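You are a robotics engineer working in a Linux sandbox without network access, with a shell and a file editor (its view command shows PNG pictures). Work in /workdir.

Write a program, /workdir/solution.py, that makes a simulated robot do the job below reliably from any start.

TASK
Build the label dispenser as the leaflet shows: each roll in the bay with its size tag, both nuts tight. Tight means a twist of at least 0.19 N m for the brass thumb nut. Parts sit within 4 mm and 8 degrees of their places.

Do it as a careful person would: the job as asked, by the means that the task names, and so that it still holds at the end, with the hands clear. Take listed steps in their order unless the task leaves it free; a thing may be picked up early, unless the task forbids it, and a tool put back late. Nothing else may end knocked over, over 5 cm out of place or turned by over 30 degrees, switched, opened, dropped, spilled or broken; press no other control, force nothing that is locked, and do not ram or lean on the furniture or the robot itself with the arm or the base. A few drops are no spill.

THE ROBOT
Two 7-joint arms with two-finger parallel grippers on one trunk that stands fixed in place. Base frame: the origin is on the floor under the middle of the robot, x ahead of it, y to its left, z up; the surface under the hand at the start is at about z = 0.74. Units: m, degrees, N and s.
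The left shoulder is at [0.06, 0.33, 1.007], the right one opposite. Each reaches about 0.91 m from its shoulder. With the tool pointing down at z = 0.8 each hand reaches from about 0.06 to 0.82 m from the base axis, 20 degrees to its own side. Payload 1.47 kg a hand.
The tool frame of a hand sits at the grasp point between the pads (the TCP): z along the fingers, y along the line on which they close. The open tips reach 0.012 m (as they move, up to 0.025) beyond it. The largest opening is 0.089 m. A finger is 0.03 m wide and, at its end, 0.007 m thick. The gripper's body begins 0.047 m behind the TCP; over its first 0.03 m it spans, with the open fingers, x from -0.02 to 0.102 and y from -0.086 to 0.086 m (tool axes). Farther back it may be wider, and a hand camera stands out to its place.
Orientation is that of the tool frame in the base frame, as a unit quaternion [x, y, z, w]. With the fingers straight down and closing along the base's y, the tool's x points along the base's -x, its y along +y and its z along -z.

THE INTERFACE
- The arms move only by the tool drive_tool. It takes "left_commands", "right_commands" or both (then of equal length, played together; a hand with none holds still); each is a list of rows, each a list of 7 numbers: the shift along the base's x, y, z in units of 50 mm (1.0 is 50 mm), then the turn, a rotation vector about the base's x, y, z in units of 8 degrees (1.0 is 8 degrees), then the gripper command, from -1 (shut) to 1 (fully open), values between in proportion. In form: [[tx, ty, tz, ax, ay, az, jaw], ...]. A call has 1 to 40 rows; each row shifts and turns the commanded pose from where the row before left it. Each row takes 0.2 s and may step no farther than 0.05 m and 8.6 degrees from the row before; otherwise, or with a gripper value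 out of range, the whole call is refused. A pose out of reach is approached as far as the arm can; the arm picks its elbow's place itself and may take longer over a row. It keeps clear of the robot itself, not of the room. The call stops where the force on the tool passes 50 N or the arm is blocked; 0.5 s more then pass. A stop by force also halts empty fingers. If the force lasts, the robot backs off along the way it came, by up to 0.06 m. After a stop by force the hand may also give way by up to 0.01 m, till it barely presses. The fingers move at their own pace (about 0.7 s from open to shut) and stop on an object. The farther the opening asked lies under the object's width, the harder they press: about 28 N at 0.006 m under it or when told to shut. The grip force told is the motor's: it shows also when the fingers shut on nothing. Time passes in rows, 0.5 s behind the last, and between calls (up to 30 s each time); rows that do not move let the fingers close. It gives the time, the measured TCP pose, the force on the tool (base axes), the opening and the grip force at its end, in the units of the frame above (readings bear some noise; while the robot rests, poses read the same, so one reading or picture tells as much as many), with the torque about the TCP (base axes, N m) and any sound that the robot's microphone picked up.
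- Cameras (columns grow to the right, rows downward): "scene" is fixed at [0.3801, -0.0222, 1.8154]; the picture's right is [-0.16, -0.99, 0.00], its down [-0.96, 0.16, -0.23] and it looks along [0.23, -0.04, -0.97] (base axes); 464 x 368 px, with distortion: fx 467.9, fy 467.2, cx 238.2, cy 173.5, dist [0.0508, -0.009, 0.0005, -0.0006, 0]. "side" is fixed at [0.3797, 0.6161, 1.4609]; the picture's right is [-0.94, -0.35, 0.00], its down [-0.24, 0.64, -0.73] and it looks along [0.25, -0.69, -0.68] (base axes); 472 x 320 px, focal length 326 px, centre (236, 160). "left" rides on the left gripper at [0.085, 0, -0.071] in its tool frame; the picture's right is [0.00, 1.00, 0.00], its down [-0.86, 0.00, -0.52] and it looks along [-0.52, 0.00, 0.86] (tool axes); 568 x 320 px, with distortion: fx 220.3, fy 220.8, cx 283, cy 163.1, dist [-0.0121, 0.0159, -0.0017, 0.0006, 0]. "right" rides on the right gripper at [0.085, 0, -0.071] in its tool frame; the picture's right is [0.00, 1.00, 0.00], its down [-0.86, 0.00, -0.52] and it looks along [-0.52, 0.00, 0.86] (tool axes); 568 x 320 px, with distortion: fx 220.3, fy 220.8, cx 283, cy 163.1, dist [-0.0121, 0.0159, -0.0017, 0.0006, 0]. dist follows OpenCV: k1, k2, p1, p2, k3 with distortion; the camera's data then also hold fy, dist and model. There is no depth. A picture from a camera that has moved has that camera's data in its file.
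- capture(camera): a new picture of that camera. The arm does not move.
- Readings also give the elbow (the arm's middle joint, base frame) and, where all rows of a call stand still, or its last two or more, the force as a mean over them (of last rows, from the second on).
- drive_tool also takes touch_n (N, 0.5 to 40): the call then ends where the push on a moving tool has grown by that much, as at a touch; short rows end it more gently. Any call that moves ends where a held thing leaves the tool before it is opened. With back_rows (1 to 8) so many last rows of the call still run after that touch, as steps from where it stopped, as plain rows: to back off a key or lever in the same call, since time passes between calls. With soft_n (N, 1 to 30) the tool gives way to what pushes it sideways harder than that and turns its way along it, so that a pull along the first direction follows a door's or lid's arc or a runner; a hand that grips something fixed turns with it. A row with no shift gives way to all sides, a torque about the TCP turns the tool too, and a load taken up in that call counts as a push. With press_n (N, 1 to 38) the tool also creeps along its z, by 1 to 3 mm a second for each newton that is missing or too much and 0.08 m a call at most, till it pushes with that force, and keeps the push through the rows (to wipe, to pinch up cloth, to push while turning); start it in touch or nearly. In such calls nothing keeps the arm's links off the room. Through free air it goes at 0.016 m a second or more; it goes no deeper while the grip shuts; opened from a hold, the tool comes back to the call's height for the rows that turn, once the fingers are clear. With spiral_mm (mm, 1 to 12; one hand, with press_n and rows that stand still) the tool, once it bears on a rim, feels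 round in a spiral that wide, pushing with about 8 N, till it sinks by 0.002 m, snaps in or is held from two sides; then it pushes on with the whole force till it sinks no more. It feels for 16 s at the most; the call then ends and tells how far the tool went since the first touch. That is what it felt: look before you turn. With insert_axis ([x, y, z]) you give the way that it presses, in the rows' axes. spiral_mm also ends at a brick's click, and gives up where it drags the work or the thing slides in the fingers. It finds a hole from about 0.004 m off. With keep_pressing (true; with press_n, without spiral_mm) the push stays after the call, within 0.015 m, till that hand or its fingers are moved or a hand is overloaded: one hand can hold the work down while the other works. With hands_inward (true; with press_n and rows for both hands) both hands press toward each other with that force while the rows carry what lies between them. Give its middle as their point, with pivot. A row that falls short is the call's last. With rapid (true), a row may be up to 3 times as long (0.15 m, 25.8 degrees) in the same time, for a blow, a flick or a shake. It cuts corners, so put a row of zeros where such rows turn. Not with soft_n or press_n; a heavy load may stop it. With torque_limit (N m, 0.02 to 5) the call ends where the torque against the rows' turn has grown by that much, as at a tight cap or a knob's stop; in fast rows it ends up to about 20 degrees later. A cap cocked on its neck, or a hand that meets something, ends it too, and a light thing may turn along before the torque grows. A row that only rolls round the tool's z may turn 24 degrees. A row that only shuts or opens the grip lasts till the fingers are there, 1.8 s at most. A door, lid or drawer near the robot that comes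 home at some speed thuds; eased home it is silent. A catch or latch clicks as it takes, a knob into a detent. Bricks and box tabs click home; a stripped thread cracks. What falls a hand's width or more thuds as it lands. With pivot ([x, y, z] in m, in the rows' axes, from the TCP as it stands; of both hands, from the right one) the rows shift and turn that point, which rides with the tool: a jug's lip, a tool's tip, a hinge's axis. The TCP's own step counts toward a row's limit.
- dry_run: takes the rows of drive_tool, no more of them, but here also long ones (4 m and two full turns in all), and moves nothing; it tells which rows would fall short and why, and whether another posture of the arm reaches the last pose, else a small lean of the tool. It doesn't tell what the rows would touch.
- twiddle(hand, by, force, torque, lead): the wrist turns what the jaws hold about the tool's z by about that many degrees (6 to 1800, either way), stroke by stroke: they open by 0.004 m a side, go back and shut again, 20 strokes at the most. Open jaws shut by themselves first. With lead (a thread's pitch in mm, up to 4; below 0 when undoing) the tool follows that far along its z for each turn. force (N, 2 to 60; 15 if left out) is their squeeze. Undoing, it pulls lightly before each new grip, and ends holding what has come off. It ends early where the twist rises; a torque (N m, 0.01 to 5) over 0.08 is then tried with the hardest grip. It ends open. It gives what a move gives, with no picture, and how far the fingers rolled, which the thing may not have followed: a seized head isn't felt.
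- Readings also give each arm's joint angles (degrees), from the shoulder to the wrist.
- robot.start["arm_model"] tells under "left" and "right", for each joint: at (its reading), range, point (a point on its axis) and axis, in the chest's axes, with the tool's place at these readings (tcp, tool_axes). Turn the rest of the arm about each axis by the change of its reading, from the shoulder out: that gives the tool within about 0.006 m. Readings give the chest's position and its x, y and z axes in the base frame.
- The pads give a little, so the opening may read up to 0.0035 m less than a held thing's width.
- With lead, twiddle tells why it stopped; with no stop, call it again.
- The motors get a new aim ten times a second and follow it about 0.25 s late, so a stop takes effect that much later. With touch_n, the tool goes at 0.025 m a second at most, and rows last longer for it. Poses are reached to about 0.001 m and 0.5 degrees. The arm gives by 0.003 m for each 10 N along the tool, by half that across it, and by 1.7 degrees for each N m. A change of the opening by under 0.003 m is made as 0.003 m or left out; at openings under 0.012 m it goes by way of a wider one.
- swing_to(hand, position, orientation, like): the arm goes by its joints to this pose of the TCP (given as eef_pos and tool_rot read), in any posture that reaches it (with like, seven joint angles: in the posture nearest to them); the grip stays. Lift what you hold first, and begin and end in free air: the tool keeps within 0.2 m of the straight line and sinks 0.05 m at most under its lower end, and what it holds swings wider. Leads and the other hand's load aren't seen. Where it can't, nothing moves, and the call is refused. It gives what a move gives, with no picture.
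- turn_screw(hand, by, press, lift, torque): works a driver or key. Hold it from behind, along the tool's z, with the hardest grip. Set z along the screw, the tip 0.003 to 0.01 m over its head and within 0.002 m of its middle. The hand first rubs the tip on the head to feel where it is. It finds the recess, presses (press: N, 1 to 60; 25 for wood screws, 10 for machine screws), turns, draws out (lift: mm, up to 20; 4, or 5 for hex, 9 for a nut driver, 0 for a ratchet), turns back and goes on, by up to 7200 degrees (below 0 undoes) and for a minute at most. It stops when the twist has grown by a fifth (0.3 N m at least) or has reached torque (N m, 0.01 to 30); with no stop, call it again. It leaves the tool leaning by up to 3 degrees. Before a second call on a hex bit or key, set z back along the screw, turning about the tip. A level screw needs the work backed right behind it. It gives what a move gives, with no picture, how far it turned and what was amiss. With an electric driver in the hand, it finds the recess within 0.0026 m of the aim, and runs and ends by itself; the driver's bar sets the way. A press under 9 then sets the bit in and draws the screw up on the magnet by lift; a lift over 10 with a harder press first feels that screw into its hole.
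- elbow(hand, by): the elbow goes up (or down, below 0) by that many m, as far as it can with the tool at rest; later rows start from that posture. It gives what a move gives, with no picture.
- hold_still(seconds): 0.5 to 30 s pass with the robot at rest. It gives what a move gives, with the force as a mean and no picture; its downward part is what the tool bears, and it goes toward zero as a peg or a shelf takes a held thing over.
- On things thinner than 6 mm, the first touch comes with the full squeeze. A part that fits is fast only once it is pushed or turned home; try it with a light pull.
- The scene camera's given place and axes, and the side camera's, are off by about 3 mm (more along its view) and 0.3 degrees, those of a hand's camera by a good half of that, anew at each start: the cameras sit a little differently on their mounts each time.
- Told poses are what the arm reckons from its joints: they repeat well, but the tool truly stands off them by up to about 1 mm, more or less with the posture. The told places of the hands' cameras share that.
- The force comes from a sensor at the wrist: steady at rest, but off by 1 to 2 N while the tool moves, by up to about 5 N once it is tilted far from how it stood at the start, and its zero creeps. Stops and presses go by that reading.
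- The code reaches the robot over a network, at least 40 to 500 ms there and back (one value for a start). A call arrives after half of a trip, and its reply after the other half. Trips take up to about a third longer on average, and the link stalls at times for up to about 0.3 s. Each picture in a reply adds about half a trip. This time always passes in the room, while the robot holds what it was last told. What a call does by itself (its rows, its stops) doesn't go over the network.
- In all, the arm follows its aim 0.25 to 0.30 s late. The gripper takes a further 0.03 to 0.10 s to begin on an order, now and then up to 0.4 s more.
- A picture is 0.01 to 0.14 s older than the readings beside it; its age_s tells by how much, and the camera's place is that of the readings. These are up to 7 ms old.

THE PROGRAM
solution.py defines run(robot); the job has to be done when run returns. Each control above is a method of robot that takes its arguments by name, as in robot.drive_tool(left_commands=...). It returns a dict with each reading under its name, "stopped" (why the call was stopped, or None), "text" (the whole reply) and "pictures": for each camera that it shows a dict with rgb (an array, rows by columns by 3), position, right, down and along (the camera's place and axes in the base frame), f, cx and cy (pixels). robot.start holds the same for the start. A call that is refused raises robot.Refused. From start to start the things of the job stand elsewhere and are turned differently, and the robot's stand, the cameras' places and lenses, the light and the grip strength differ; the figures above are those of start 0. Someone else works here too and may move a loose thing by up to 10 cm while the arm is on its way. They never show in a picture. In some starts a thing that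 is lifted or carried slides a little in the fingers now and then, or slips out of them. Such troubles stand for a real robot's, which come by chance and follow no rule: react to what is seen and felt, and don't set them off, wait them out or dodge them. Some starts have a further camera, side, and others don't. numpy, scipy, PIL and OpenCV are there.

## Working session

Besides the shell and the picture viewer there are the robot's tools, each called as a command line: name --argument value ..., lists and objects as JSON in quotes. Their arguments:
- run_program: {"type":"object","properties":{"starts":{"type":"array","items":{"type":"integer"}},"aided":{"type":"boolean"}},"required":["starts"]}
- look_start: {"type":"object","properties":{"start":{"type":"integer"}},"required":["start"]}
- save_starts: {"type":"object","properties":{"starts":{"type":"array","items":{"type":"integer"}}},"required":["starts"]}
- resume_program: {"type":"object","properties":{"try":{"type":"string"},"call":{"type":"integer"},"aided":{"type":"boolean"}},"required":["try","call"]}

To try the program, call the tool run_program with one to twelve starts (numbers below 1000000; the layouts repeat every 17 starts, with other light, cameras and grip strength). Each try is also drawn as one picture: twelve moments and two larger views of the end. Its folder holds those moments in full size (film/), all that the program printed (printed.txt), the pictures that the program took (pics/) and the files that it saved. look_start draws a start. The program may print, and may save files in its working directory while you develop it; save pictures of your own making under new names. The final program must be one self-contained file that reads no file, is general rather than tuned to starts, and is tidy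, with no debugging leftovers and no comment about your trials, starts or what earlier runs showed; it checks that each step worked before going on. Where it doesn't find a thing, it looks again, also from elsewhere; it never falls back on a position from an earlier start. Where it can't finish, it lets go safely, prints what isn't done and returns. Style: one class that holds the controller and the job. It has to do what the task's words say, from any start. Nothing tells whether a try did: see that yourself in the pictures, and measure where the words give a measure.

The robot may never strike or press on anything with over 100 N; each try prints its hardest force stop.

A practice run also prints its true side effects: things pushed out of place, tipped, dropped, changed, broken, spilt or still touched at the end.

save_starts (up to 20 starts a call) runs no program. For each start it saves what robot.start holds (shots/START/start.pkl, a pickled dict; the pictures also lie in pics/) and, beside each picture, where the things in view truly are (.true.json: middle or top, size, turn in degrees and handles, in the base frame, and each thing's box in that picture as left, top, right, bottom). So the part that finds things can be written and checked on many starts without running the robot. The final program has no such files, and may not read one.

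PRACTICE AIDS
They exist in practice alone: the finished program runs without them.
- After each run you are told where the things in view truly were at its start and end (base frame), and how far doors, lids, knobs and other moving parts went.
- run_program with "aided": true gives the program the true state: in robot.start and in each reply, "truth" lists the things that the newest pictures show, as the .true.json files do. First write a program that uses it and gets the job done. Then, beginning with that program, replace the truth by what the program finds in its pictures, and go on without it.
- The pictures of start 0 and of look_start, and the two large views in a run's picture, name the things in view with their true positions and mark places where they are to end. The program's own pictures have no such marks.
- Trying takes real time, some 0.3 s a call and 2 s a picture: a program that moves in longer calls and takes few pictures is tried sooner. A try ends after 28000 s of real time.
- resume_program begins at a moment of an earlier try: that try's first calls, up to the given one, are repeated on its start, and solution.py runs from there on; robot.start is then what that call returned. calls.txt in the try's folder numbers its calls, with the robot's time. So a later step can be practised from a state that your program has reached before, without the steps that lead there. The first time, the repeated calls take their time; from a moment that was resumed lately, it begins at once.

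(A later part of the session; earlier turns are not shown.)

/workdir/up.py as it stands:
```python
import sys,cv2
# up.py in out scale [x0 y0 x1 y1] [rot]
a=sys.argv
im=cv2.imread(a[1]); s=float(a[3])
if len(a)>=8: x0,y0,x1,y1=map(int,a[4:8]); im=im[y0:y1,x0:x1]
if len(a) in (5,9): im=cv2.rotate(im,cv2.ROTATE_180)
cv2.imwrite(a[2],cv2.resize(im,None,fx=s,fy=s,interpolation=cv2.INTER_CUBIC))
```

View /workdir/v/a.png

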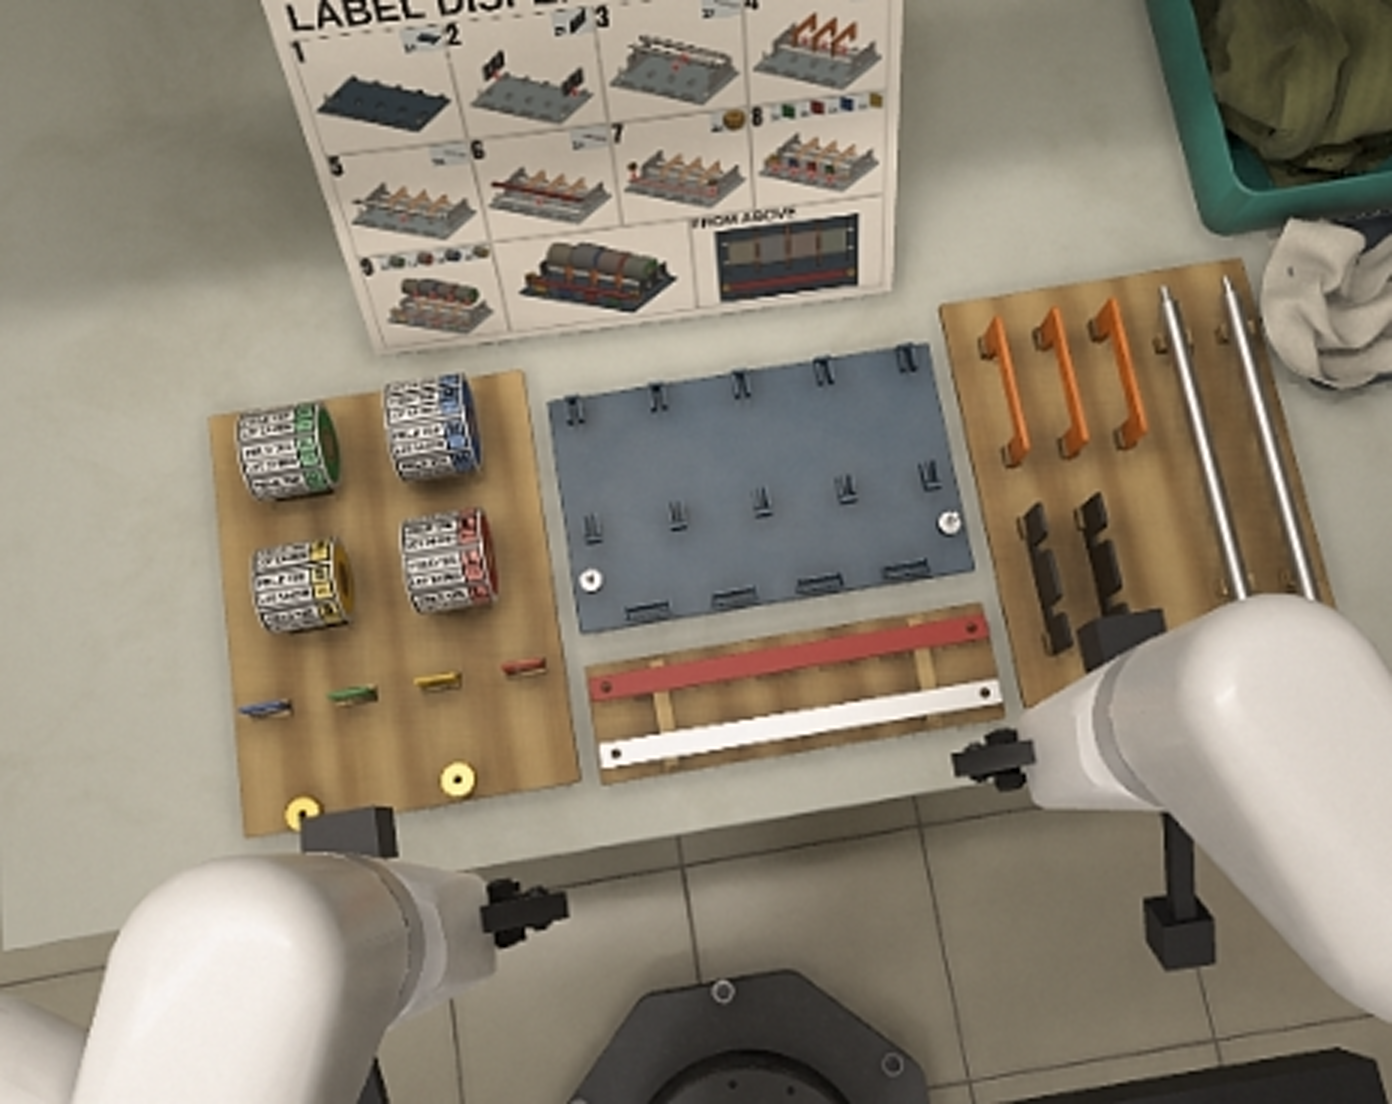

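View /workdir/v/b.png

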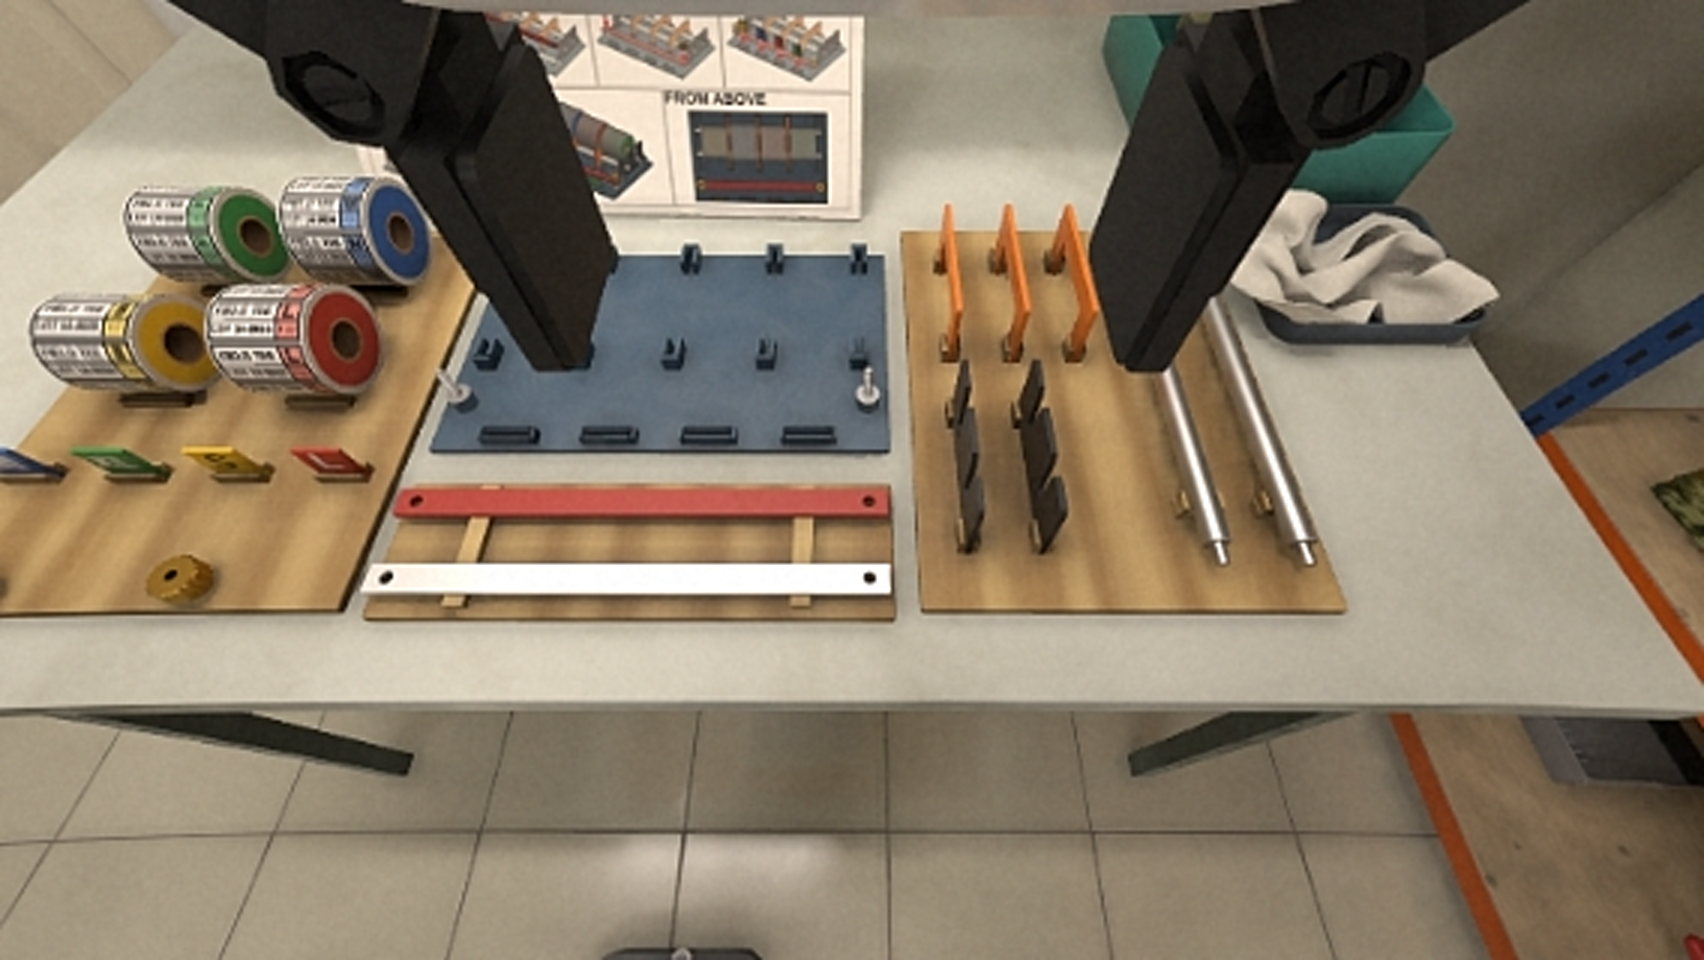

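View /workdir/v/c.png

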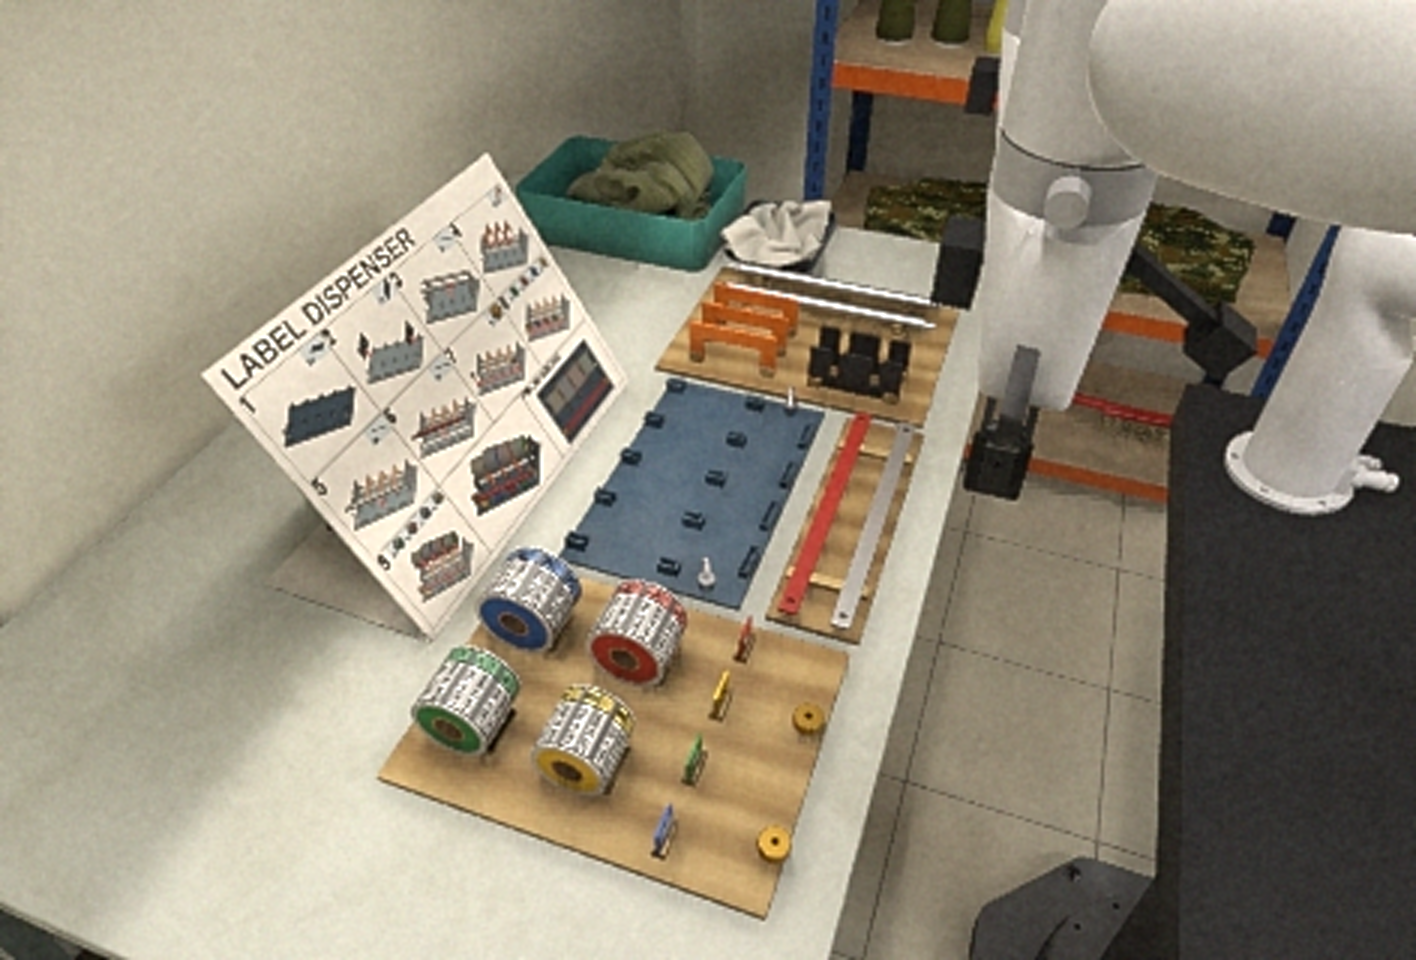

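View /workdir/v/d.png

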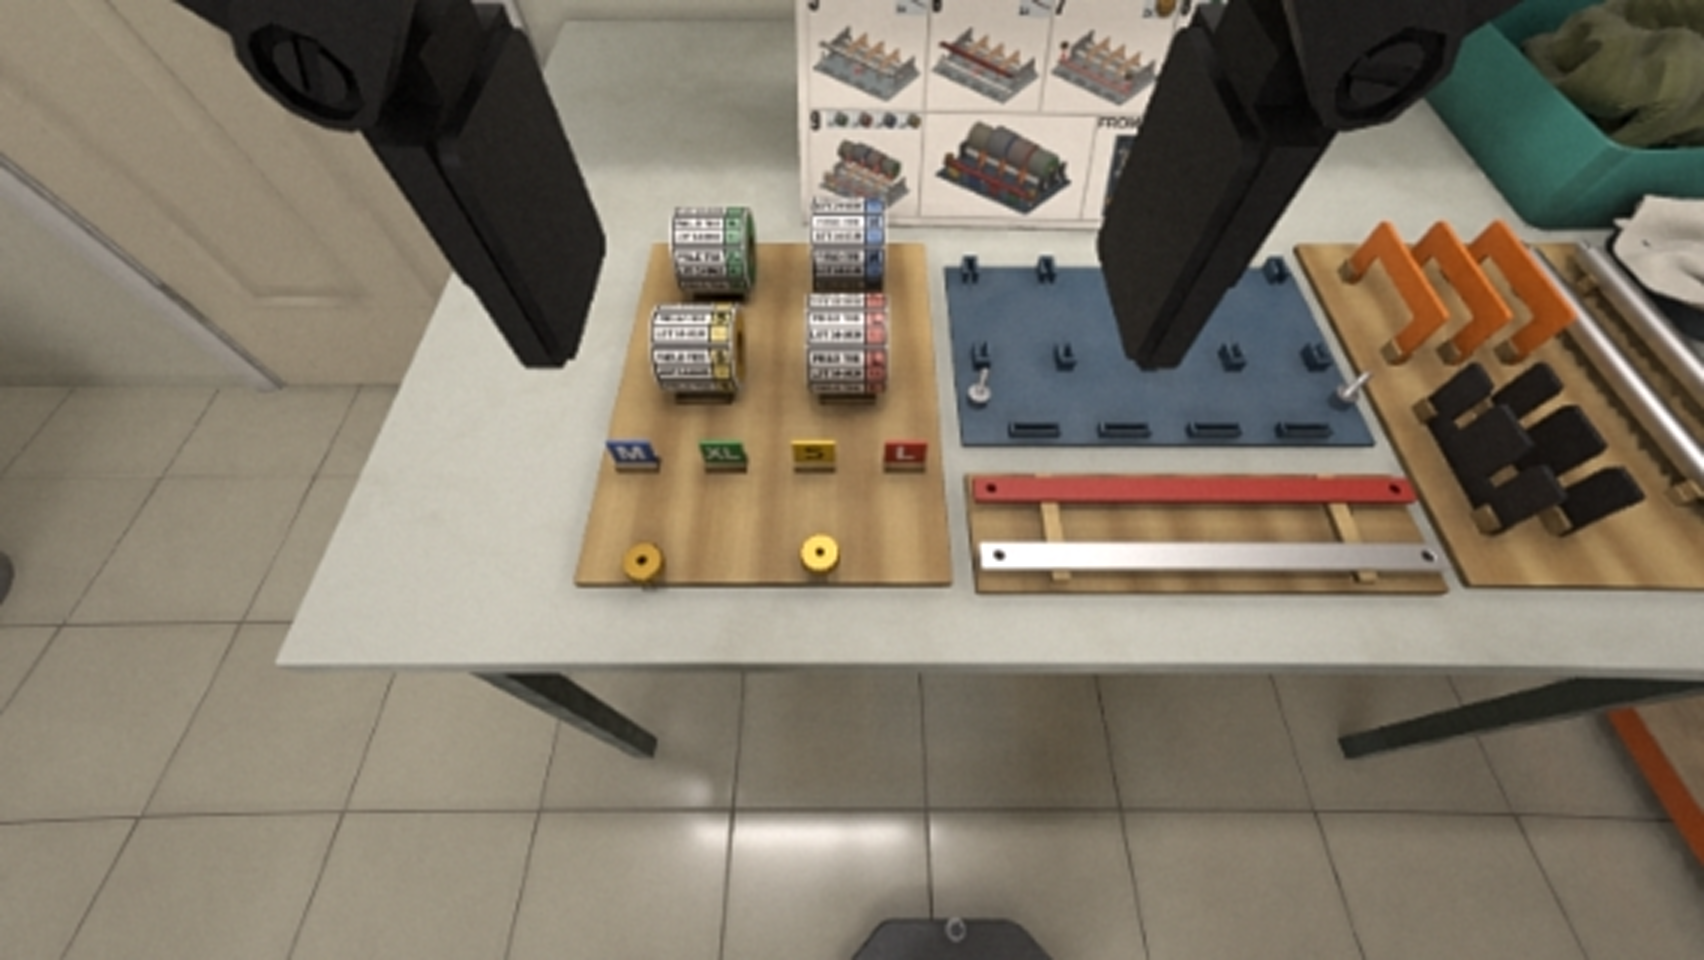

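```bash
cd /workdir; python3 -c "
import cv2,numpy as np,json,pickle
ims=[cv2.imread(f'shots/{i}/pics/000_scene.png') for i in range(17)]
print([i.shape for i in ims])
ims=[cv2.resize(i,(580,460),interpolation=cv2.INTER_CUBIC) for i in ims]
ims.append(ims[0]*0)
for k in range(2):
  cv2.imwrite(f'v/m{k}.png',np.vstack([np.hstack(ims[9*k+3*r:9*k+3*r+3]) for r in range(3)]))
for i in range(17):
  th={}
  for c in ['scene','left','right','side']:
    try:
      for t in json.load(open(f'shots/{i}/pics/000_{c}.true.json'))['things']: th[(t['name'],tuple(t['centre']))]=t
    except Exception as e: print('no',c)
  d=pickle.load(open(f'shots/{i}/start.pkl','rb'))
  print(i,d['left_eef_pos'],d['right_eef_pos'],d['chest position'],{k:(v['rgb'].shape,v['f']) for k,v in d['pictures'].items()}, d['pictures']['scene']['position'])
  if i<5:
    for t in th.values(): print('   ',t['name'],t['centre'],t['size'],t['yaw'])
  else:
    for t in th.values():
      if 'base' in t['name']: print('   ',t['name'],t['centre'],t['size'],t['yaw'])
"
```

```text
[(368, 464, 3), (368, 464, 3), (368, 464, 3), (368, 464, 3), (368, 464, 3), (368, 464, 3), (368, 464, 3), (368, 464, 3), (368, 464, 3), (368, 464, 3), (368, 464, 3), (368, 464, 3), (368, 464, 3), (368, 464, 3), (368, 464, 3), (368, 464, 3), (368, 464, 3)]
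0 [0.3677, 0.135, 1.0868] [0.4019, -0.2304, 1.0452] [-0.0001, 0.0, 1.0069] {'scene': ((368, 464, 3), 467.9), 'right': ((320, 568, 3), 220.3), 'left': ((320, 568, 3), 220.3), 'side': ((320, 472, 3), 325.5)} [ 0.3801 -0.0222  1.8154]
    dispenser base [0.65, -0.1, 0.762] [0.31, 0.19, 0.045] -90.0
    notched cheek [0.535, -0.3, 0.775] [0.004, 0.11, 0.054] -90.0
    notched cheek [0.535, -0.345, 0.775] [0.004, 0.11, 0.054] -90.0
    roll divider [0.685, -0.3, 0.775] [0.004, 0.11, 0.054] -90.0
    roll divider [0.685, -0.345, 0.775] [0.004, 0.11, 0.054] -90.0
    roll divider [0.685, -0.39, 0.775] [0.004, 0.11, 0.054] -90.0
    bed roller [0.61, -0.445, 0.764] [0.286, 0.016, 0.016] 0.0
    bed roller [0.61, -0.495, 0.764] [0.286, 0.016, 0.016] 0.0
    small size roll [0.62, 0.25, 0.78] [0.058, 0.064, 0.064] -90.0
    small size tag [0.535, 0.163, 0.764] [0.03, 0.003, 0.032] -90.0
    medium size roll [0.725, 0.14, 0.786] [0.058, 0.076, 0.076] -90.0
    medium size tag [0.535, 0.291, 0.764] [0.03, 0.003, 0.032] -90.0
    large size roll [0.62, 0.14, 0.784] [0.058, 0.072, 0.072] -90.0
    large size tag [0.535, 0.099, 0.764] [0.03, 0.003, 0.032] -90.0
    extra large size roll [0.725, 0.25, 0.782] [0.058, 0.068, 0.068] -90.0
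    extra large size tag [0.535, 0.227, 0.764] [0.03, 0.003, 0.032] -90.0
1 [0.4568, 0.0751, 1.0308] [0.5445, -0.3306, 0.9936] [-0.0002, -0.0001, 1.007] {'scene': ((368, 464, 3), 363.6), 'right': ((320, 568, 3), 220.3), 'left': ((320, 568, 3), 220.3), 'side': ((320, 472, 3), 439.6)} [0.6385 0.1297 1.8064]
    dispenser base [0.6, -0.15, 0.762] [0.31, 0.19, 0.045] -90.0
    notched cheek [0.485, -0.35, 0.775] [0.004, 0.11, 0.054] -90.0
    notched cheek [0.485, -0.395, 0.775] [0.004, 0.11, 0.054] -90.0
    roll divider [0.635, -0.35, 0.775] [0.004, 0.11, 0.054] -90.0
    roll divider [0.635, -0.395, 0.775] [0.004, 0.11, 0.054] -90.0
    roll divider [0.635, -0.44, 0.775] [0.004, 0.11, 0.054] -90.0
    bed roller [0.56, -0.495, 0.764] [0.286, 0.016, 0.016] 0.0
    bed roller [0.56, -0.545, 0.764] [0.286, 0.016, 0.016] 0.0
    small size roll [0.57, 0.2, 0.78] [0.058, 0.064, 0.064] -90.0
    small size tag [0.485, 0.113, 0.764] [0.03, 0.003, 0.032] -90.0
    medium size roll [0.675, 0.09, 0.786] [0.058, 0.076, 0.076] -90.0
    medium size tag [0.485, 0.241, 0.764] [0.03, 0.003, 0.032] -90.0
    large size roll [0.57, 0.09, 0.784] [0.058, 0.072, 0.072] -90.0
    large size tag [0.485, 0.049, 0.764] [0.03, 0.003, 0.032] -90.0
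    extra large size roll [0.675, 0.2, 0.782] [0.058, 0.068, 0.068] -90.0
    extra large size tag [0.485, 0.177, 0.764] [0.03, 0.003, 0.032] -90.0
2 [0.4094, 0.2162, 1.0655] [0.3628, -0.1475, 1.0861] [0.0003, 0.0001, 1.0071] {'scene': ((368, 464, 3), 446.4), 'right': ((320, 568, 3), 220.3), 'left': ((320, 568, 3), 220.3), 'side': ((320, 472, 3), 308.8)} [0.7246 0.0027 1.8298]
    dispenser base [0.65, -0.05, 0.762] [0.31, 0.19, 0.045] -90.0
    notched cheek [0.535, -0.25, 0.775] [0.004, 0.11, 0.054] -90.0
    notched cheek [0.535, -0.295, 0.775] [0.004, 0.11, 0.054] -90.0
    roll divider [0.685, -0.25, 0.775] [0.004, 0.11, 0.054] -90.0
    roll divider [0.685, -0.295, 0.775] [0.004, 0.11, 0.054] -90.0
    roll divider [0.685, -0.34, 0.775] [0.004, 0.11, 0.054] -90.0
    bed roller [0.61, -0.395, 0.764] [0.286, 0.016, 0.016] 0.0
    bed roller [0.61, -0.445, 0.764] [0.286, 0.016, 0.016] 0.0
    small size roll [0.62, 0.3, 0.78] [0.058, 0.064, 0.064] -90.0
    small size tag [0.535, 0.213, 0.764] [0.03, 0.003, 0.032] -90.0
    medium size roll [0.725, 0.19, 0.786] [0.058, 0.076, 0.076] -90.0
    medium size tag [0.535, 0.341, 0.764] [0.03, 0.003, 0.032] -90.0
    large size roll [0.62, 0.19, 0.784] [0.058, 0.072, 0.072] -90.0
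    large size tag [0.535, 0.149, 0.764] [0.03, 0.003, 0.032] -90.0
    extra large size roll [0.725, 0.3, 0.782] [0.058, 0.068, 0.068] -90.0
    extra large size tag [0.535, 0.277, 0.764] [0.03, 0.003, 0.032] -90.0
3 [0.471, 0.2601, 1.0173] [0.4195, -0.1954, 1.0199] [-0.0, 0.0, 1.007] {'scene': ((368, 464, 3), 326.1), 'right': ((320, 568, 3), 220.3), 'left': ((320, 568, 3), 220.3), 'side': ((320, 472, 3), 439.6)} [ 0.5557 -0.2368  1.8129]
    dispenser base [0.5, -0.05, 0.762] [0.31, 0.19, 0.045] -90.0
    notched cheek [0.385, -0.25, 0.775] [0.004, 0.11, 0.054] -90.0
    notched cheek [0.385, -0.295, 0.775] [0.004, 0.11, 0.054] -90.0
    roll divider [0.535, -0.25, 0.775] [0.004, 0.11, 0.054] -90.0
    roll divider [0.535, -0.295, 0.775] [0.004, 0.11, 0.054] -90.0
    roll divider [0.535, -0.34, 0.775] [0.004, 0.11, 0.054] -90.0
    bed roller [0.46, -0.395, 0.764] [0.286, 0.016, 0.016] 0.0
    bed roller [0.46, -0.445, 0.764] [0.286, 0.016, 0.016] 0.0
    small size roll [0.47, 0.3, 0.78] [0.058, 0.064, 0.064] -90.0
    small size tag [0.385, 0.213, 0.764] [0.03, 0.003, 0.032] -90.0
    medium size roll [0.575, 0.19, 0.786] [0.058, 0.076, 0.076] -90.0
    medium size tag [0.385, 0.341, 0.764] [0.03, 0.003, 0.032] -90.0
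    large size roll [0.47, 0.19, 0.784] [0.058, 0.072, 0.072] -90.0
    large size tag [0.385, 0.149, 0.764] [0.03, 0.003, 0.032] -90.0
    extra large size roll [0.575, 0.3, 0.782] [0.058, 0.068, 0.068] -90.0
    extra large size tag [0.385, 0.277, 0.764] [0.03, 0.003, 0.032] -90.0
4 [0.3956, 0.2399, 1.047] [0.6252, -0.2289, 0.9814] [-0.0001, -0.0001, 1.0072] {'scene': ((368, 464, 3), 418.3), 'right': ((320, 568, 3), 220.3), 'left': ((320, 568, 3), 220.3), 'side': ((320, 472, 3), 439.6)} [ 0.2426 -0.1646  1.7744]
    dispenser base [0.6, 0.0, 0.762] [0.31, 0.19, 0.045] -90.0
    notched cheek [0.463, -0.203, 0.775] [0.004, 0.11, 0.054] -90.0
    notched cheek [0.463, -0.248, 0.775] [0.004, 0.11, 0.054] -90.0
    roll divider [0.613, -0.202, 0.775] [0.004, 0.11, 0.054] -90.0
    roll divider [0.613, -0.247, 0.775] [0.004, 0.11, 0.054] -90.0
    roll divider [0.613, -0.292, 0.775] [0.004, 0.11, 0.054] -90.0
    bed roller [0.539, -0.348, 0.764] [0.286, 0.016, 0.016] 0.0
    bed roller [0.539, -0.398, 0.764] [0.286, 0.016, 0.016] 0.0
    small size roll [0.57, 0.35, 0.78] [0.058, 0.064, 0.064] -90.0
    small size tag [0.485, 0.263, 0.764] [0.03, 0.003, 0.032] -90.0
    medium size roll [0.675, 0.24, 0.786] [0.058, 0.076, 0.076] -90.0
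    medium size tag [0.485, 0.391, 0.764] [0.03, 0.003, 0.032] -90.0
    large size roll [0.57, 0.24, 0.784] [0.058, 0.072, 0.072] -90.0
    large size tag [0.485, 0.199, 0.764] [0.03, 0.003, 0.032] -90.0
    extra large size roll [0.676, 0.331, 0.782] [0.058, 0.068, 0.068] 87.0
    extra large size tag [0.485, 0.327, 0.764] [0.03, 0.003, 0.032] -90.0
5 [0.3867, 0.2545, 1.0867] [0.3764, -0.1078, 1.0694] [-0.0001, 0.0, 1.0071] {'scene': ((368, 464, 3), 340.7), 'right': ((320, 568, 3), 220.3), 'left': ((320, 568, 3), 220.3), 'side': ((320, 472, 3), 413.6)} [ 0.3696 -0.1594  1.8265]
    dispenser base [0.5, 0.0, 0.762] [0.31, 0.19, 0.045] -90.0
6 [0.4197, 0.195, 1.0867] [0.4443, -0.1282, 1.0239] [-0.0, 0.0001, 1.007] {'scene': ((368, 464, 3), 514.6), 'right': ((320, 568, 3), 220.3), 'left': ((320, 568, 3), 220.3), 'side': ((320, 472, 3), 439.6)} [ 0.6352 -0.048   2.1942]
    dispenser base [0.55, 0.0, 0.762] [0.31, 0.19, 0.045] -90.0
7 [0.4378, 0.2387, 0.993] [0.4291, -0.1732, 1.018] [0.0001, -0.0002, 1.007] {'scene': ((368, 464, 3), 464.0), 'right': ((320, 568, 3), 220.3), 'left': ((320, 568, 3), 220.3), 'side': ((320, 472, 3), 414.9)} [0.6758 0.0203 1.8452]
    dispenser base [0.6, 0.0, 0.762] [0.31, 0.19, 0.045] -90.0
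8 [0.3789, 0.0981, 1.0598] [0.4221, -0.2613, 1.0228] [-0.0002, 0.0002, 1.007] {'scene': ((368, 464, 3), 419.4), 'right': ((320, 568, 3), 220.3), 'left': ((320, 568, 3), 220.3), 'side': ((320, 472, 3), 439.6)} [0.5566 0.0743 1.8295]
    dispenser base [0.55, -0.1, 0.762] [0.31, 0.19, 0.045] -90.0
9 [0.5119, 0.202, 0.9824] [0.4061, -0.222, 1.0511] [-0.0, 0.0, 1.0071] {'scene': ((368, 464, 3), 426.0), 'right': ((320, 568, 3), 220.3), 'left': ((320, 568, 3), 220.3), 'side': ((320, 472, 3), 351.0)} [ 0.3735 -0.2212  1.8169]
    dispenser base [0.65, -0.1, 0.762] [0.31, 0.19, 0.045] -90.0
10 [0.4197, 0.1939, 1.0456] [0.3669, -0.1375, 1.0815] [-0.0, 0.0001, 1.007] {'scene': ((368, 464, 3), 317.3), 'right': ((320, 568, 3), 220.3), 'left': ((320, 568, 3), 220.3), 'side': ((320, 472, 3), 439.6)} [ 0.5752 -0.2804  1.783 ]
    dispenser base [0.5, 0.0, 0.762] [0.31, 0.19, 0.045] -90.0
11 [0.4233, 0.1873, 1.0573] [0.4525, -0.0975, 1.0426] [0.0001, -0.0, 1.007] {'scene': ((368, 464, 3), 370.3), 'right': ((320, 568, 3), 220.3), 'left': ((320, 568, 3), 220.3), 'side': ((320, 472, 3), 439.6)} [0.5912 0.0053 1.8668]
    dispenser base [0.6, 0.0, 0.762] [0.31, 0.19, 0.045] -90.0
12 [0.4089, 0.217, 1.0395] [0.4459, -0.1241, 0.9954] [0.0, -0.0, 1.007] {'scene': ((368, 464, 3), 435.1), 'right': ((320, 568, 3), 220.3), 'left': ((320, 568, 3), 220.3), 'side': ((320, 472, 3), 439.6)} [0.7067 0.0606 1.8631]
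    dispenser base [0.65, 0.0, 0.762] [0.31, 0.19, 0.045] -90.0
13 [0.3767, 0.2693, 1.0865] [0.4361, -0.1548, 0.9915] [-0.0, 0.0, 1.0069] {'scene': ((368, 464, 3), 514.6), 'right': ((320, 568, 3), 220.3), 'left': ((320, 568, 3), 220.3), 'side': ((320, 472, 3), 343.4)} [ 0.0022 -0.0704  2.1129]
    dispenser base [0.5, 0.0, 0.762] [0.31, 0.19, 0.045] -90.0
14 [0.4179, 0.1985, 1.087] [0.3824, -0.0858, 1.0663] [0.0, 0.0001, 1.007] {'scene': ((368, 464, 3), 455.8), 'right': ((320, 568, 3), 220.3), 'left': ((320, 568, 3), 220.3), 'side': ((320, 472, 3), 376.6)} [0.5975 0.0417 1.8663]
    dispenser base [0.55, 0.0, 0.762] [0.31, 0.19, 0.045] -90.0
15 [0.4357, 0.1562, 1.0206] [0.5829, -0.2698, 1.008] [-0.0001, 0.0, 1.0069] {'scene': ((368, 464, 3), 436.3), 'right': ((320, 568, 3), 220.3), 'left': ((320, 568, 3), 220.3), 'side': ((320, 472, 3), 434.1)} [ 0.0028 -0.1171  1.8361]
    dispenser base [0.5, -0.1, 0.762] [0.31, 0.19, 0.045] -90.0
16 [0.4212, 0.1916, 1.086] [0.4291, -0.1736, 1.01] [0.0001, 0.0001, 1.0071] {'scene': ((368, 464, 3), 436.7), 'right': ((320, 568, 3), 220.3), 'left': ((320, 568, 3), 220.3), 'side': ((320, 472, 3), 439.6)} [0.5746 0.211  1.8169]
    dispenser base [0.6, 0.0, 0.762] [0.31, 0.19, 0.045] -90.0
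```

View /workdir/v/m0.png

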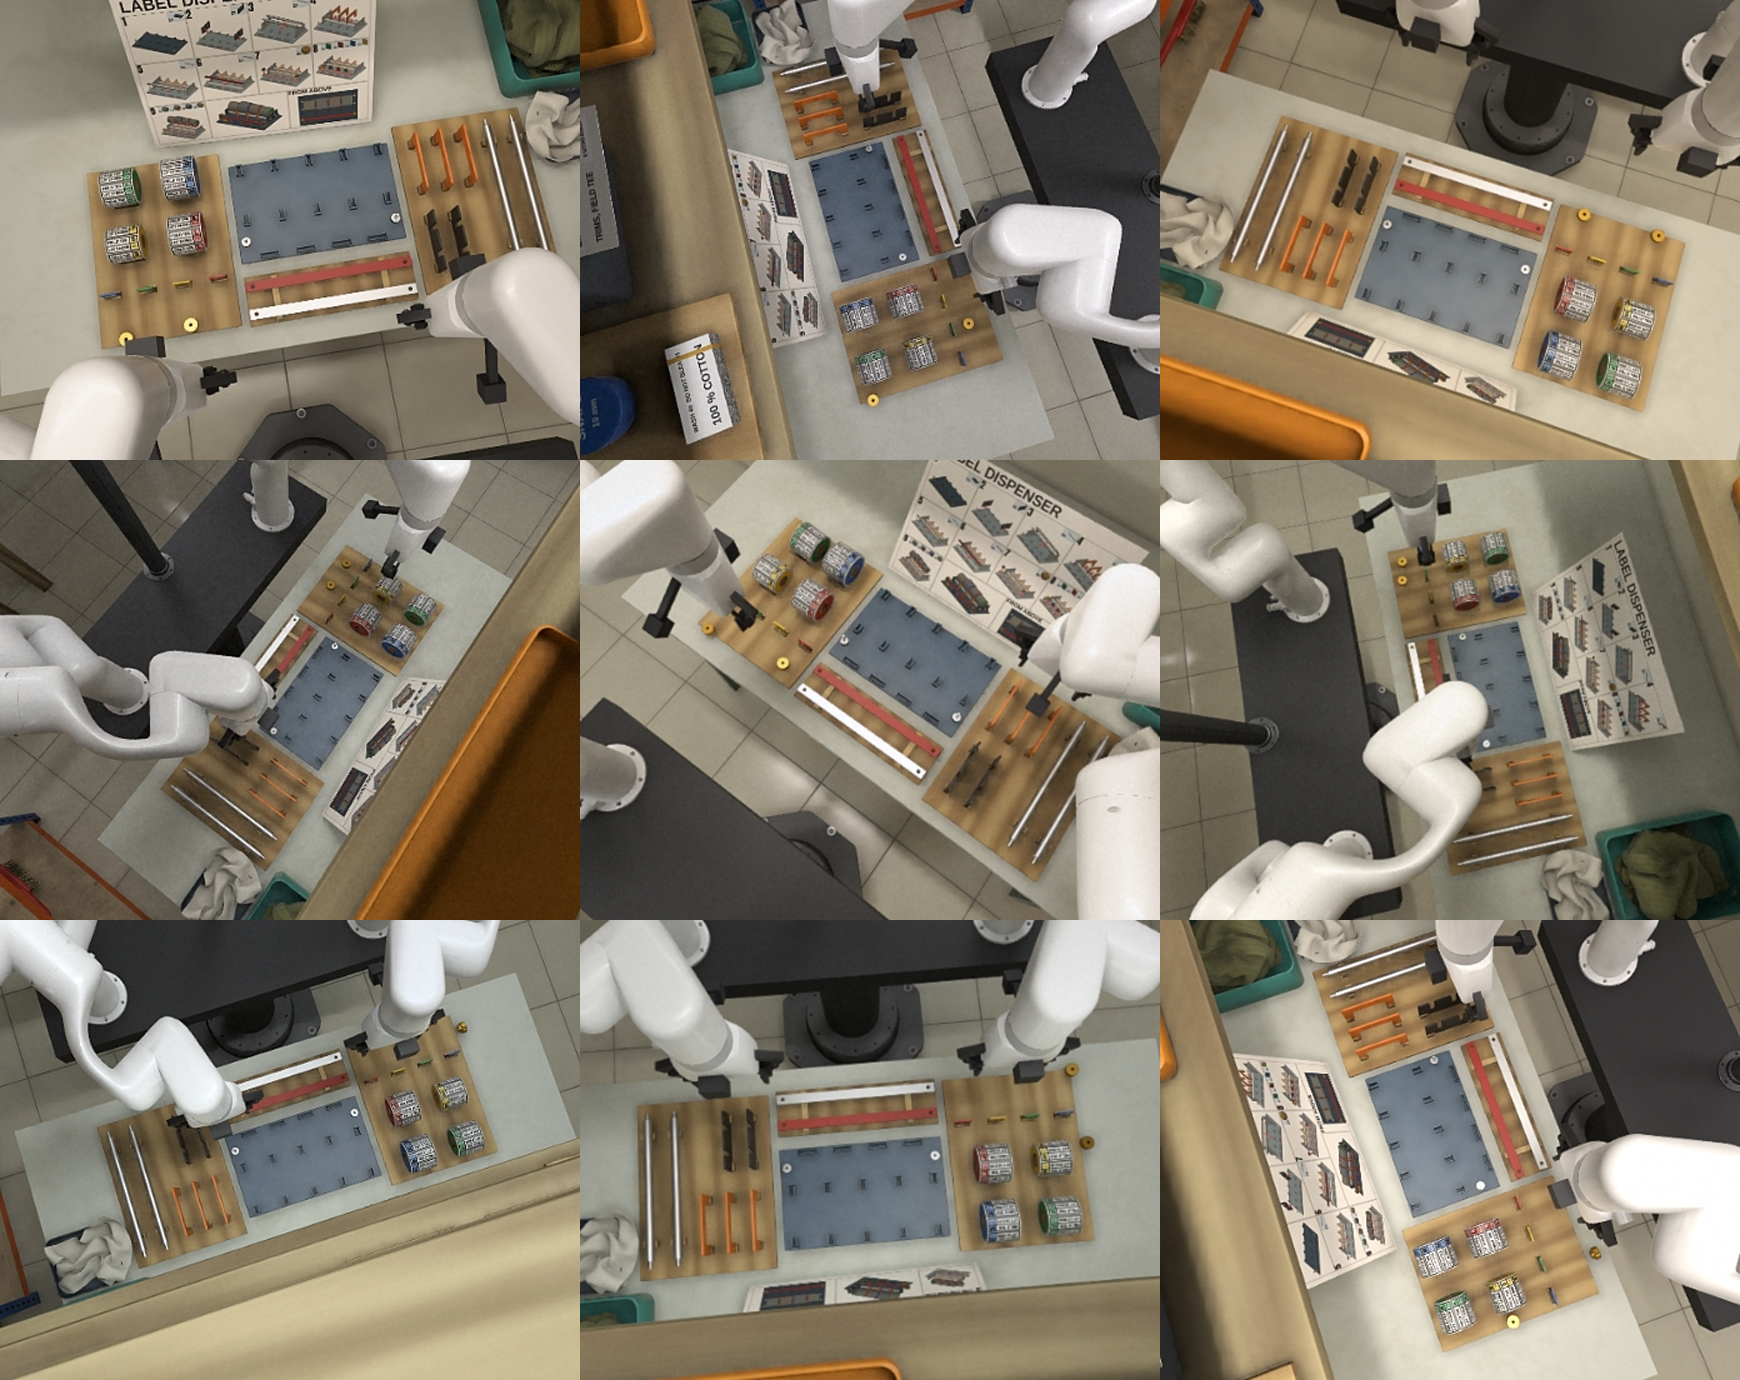

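View /workdir/v/m1.png

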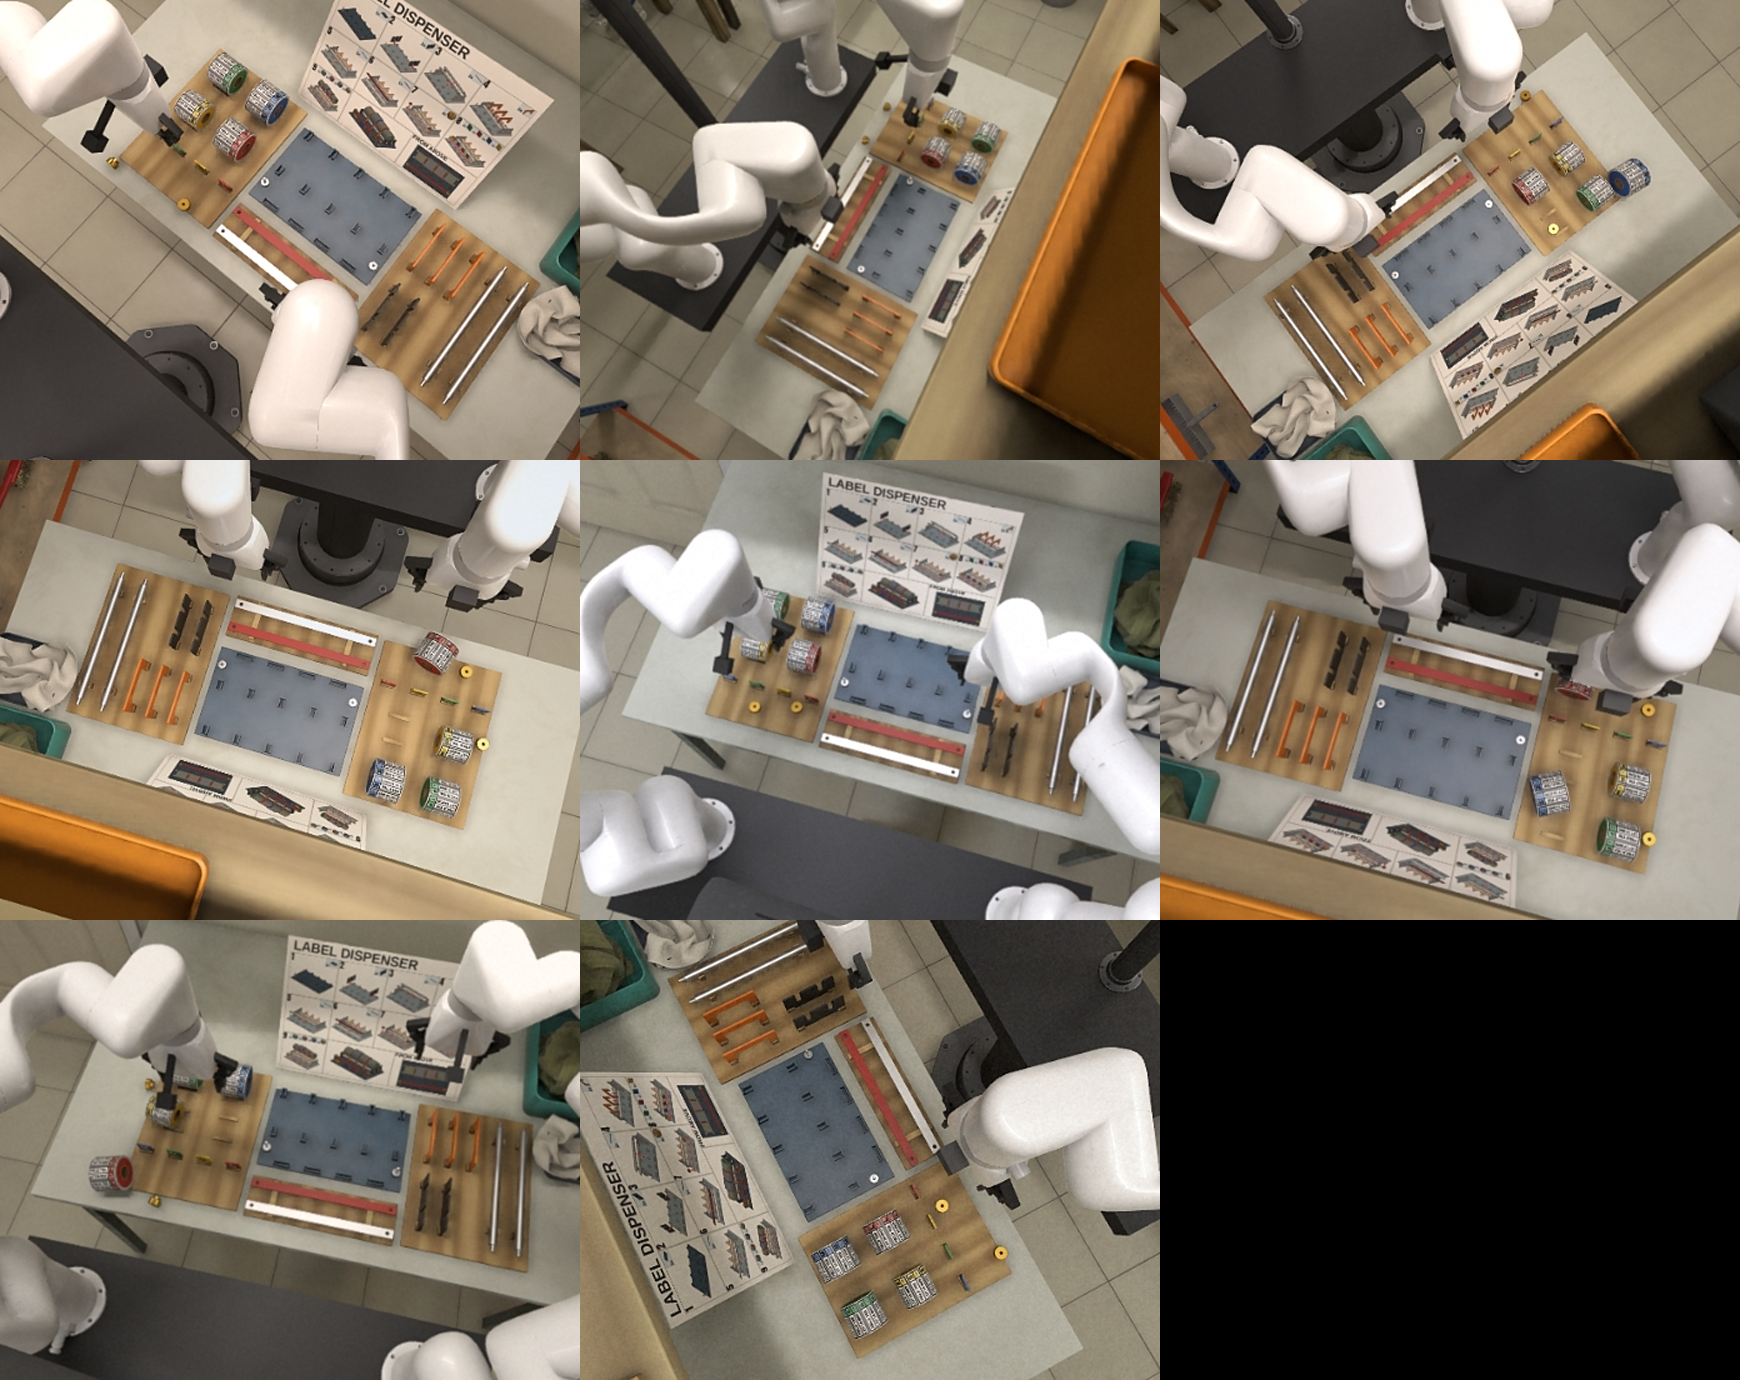

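```bash
cd /workdir; python3 -c "
import cv2,numpy as np,json,pickle
ref=None
for i in range(17):
  th={}
  for c in ['scene','left','right','side']:
      for t in json.load(open(f'shots/{i}/pics/000_{c}.true.json'))['things']: th[(t['name'],tuple(t['centre']))]=t
  b=[t for t in th.values() if 'base' in t['name']][0]
  S=set()
  for t in th.values():
    S.add((t['name'],tuple(np.round(np.array(t['centre'])-[b['centre'][0],b['centre'][1],0],3).tolist()),t['yaw'],t['tilt']))
  if ref is None:
    ref=S
    for s in sorted(S): print(s)
  print(i,b['centre'],len(S))
  for s in sorted(S-ref): print('     ',s)
"
```

```text
('bed roller', (-0.04, -0.395, 0.764), 0.0, 0)
('bed roller', (-0.04, -0.345, 0.764), 0.0, 0)
('dispenser base', (0.0, 0.0, 0.762), -90.0, 0)
('extra large size roll', (0.075, 0.35, 0.782), -90.0, 0)
('extra large size tag', (-0.115, 0.327, 0.764), -90.0, 0)
('large size roll', (-0.03, 0.24, 0.784), -90.0, 0)
('large size tag', (-0.115, 0.199, 0.764), -90.0, 0)
('medium size roll', (0.075, 0.24, 0.786), -90.0, 0)
('medium size tag', (-0.115, 0.391, 0.764), -90.0, 0)
('notched cheek', (-0.115, -0.245, 0.775), -90.0, 0)
('notched cheek', (-0.115, -0.2, 0.775), -90.0, 0)
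('roll divider', (0.035, -0.29, 0.775), -90.0, 0)
('roll divider', (0.035, -0.245, 0.775), -90.0, 0)
('roll divider', (0.035, -0.2, 0.775), -90.0, 0)
('small size roll', (-0.03, 0.35, 0.78), -90.0, 0)
('small size tag', (-0.115, 0.263, 0.764), -90.0, 0)
0 [0.65, -0.1, 0.762] 16
1 [0.6, -0.15, 0.762] 16
2 [0.65, -0.05, 0.762] 16
3 [0.5, -0.05, 0.762] 16
4 [0.6, 0.0, 0.762] 16
      ('bed roller', (-0.061, -0.398, 0.764), 0.0, 0)
      ('bed roller', (-0.061, -0.348, 0.764), 0.0, 0)
      ('extra large size roll', (0.076, 0.331, 0.782), 87.0, 11)
      ('notched cheek', (-0.137, -0.248, 0.775), -90.0, 0)
      ('notched cheek', (-0.137, -0.203, 0.775), -90.0, 0)
      ('roll divider', (0.013, -0.292, 0.775), -90.0, 0)
      ('roll divider', (0.013, -0.247, 0.775), -90.0, 0)
      ('roll divider', (0.013, -0.202, 0.775), -90.0, 0)
5 [0.5, 0.0, 0.762] 16
6 [0.55, 0.0, 0.762] 16
7 [0.6, 0.0, 0.762] 16
8 [0.55, -0.1, 0.762] 16
9 [0.65, -0.1, 0.762] 16
10 [0.5, 0.0, 0.762] 16
11 [0.6, 0.0, 0.762] 16
      ('medium size roll', (0.094, 0.436, 0.783), 83.0, 12)
12 [0.65, 0.0, 0.762] 16
      ('large size roll', (-0.196, 0.271, 0.784), 161.0, 0)
13 [0.5, 0.0, 0.762] 16
14 [0.55, 0.0, 0.762] 16
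      ('large size roll', (-0.193, 0.216, 0.784), -5.0, 0)
      ('medium size roll', (0.028, 0.211, 0.787), -64.0, 4)
15 [0.5, -0.1, 0.762] 16
      ('large size roll', (-0.19, 0.433, 0.782), -80.0, 14)
      ('small size roll', (-0.027, 0.372, 0.78), 78.0, 2)
16 [0.6, 0.0, 0.762] 16
```

look_start --start 15

```text
time_s: 0.0
left_eef_pos: [0.4357, 0.1562, 1.0206]
left_tool_rot: [-0.001, 1.0, 0.0, 0.0]
left_wrist_force: [0.0, 0.0, 0.0]
left_torque: [0.0, 0.0, 0.0]
left_opening: 0.0888
left_grasp_force: 0.1
left_joint angles: [49.6, -13.4, -22.4, 121.1, -5.4, 71.4, -150.5]
left_elbow: [0.0619, 0.3589, 1.3031]
right_eef_pos: [0.5829, -0.2698, 1.008]
right_tool_rot: [0.0, 1.0, 0.001, 0.0]
right_wrist_force: [0.0, -0.1, 0.2]
right_torque: [0.01, -0.01, 0.0]
right_opening: 0.0888
right_grasp_force: 0.0
right_joint angles: [122.0, -48.1, -86.0, 95.0, -47.9, 89.5, -141.6]
right_elbow: [0.219, -0.4852, 1.2049]
chest position: [-0.0001, 0.0, 1.0069]
chest axes: [[1.0, 0.0004, 0.0], [-0.0004, 1.0, 0.0], [0.0, 0.0, 1.0]]
pictures: runs/002_start15/pics/000_scene.png, runs/002_start15/pics/000_right.png, runs/002_start15/pics/000_left.png, runs/002_start15/pics/000_side.png
```

```bash
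cd /workdir; python3 up.py shots/15/pics/000_left.png v/a.png 3 r; python3 up.py shots/15/pics/000_right.png v/b.png 3 r;python3 up.py runs/002_start15/pics/000_scene.png v/c.png 3
```

```text
(no output)
```

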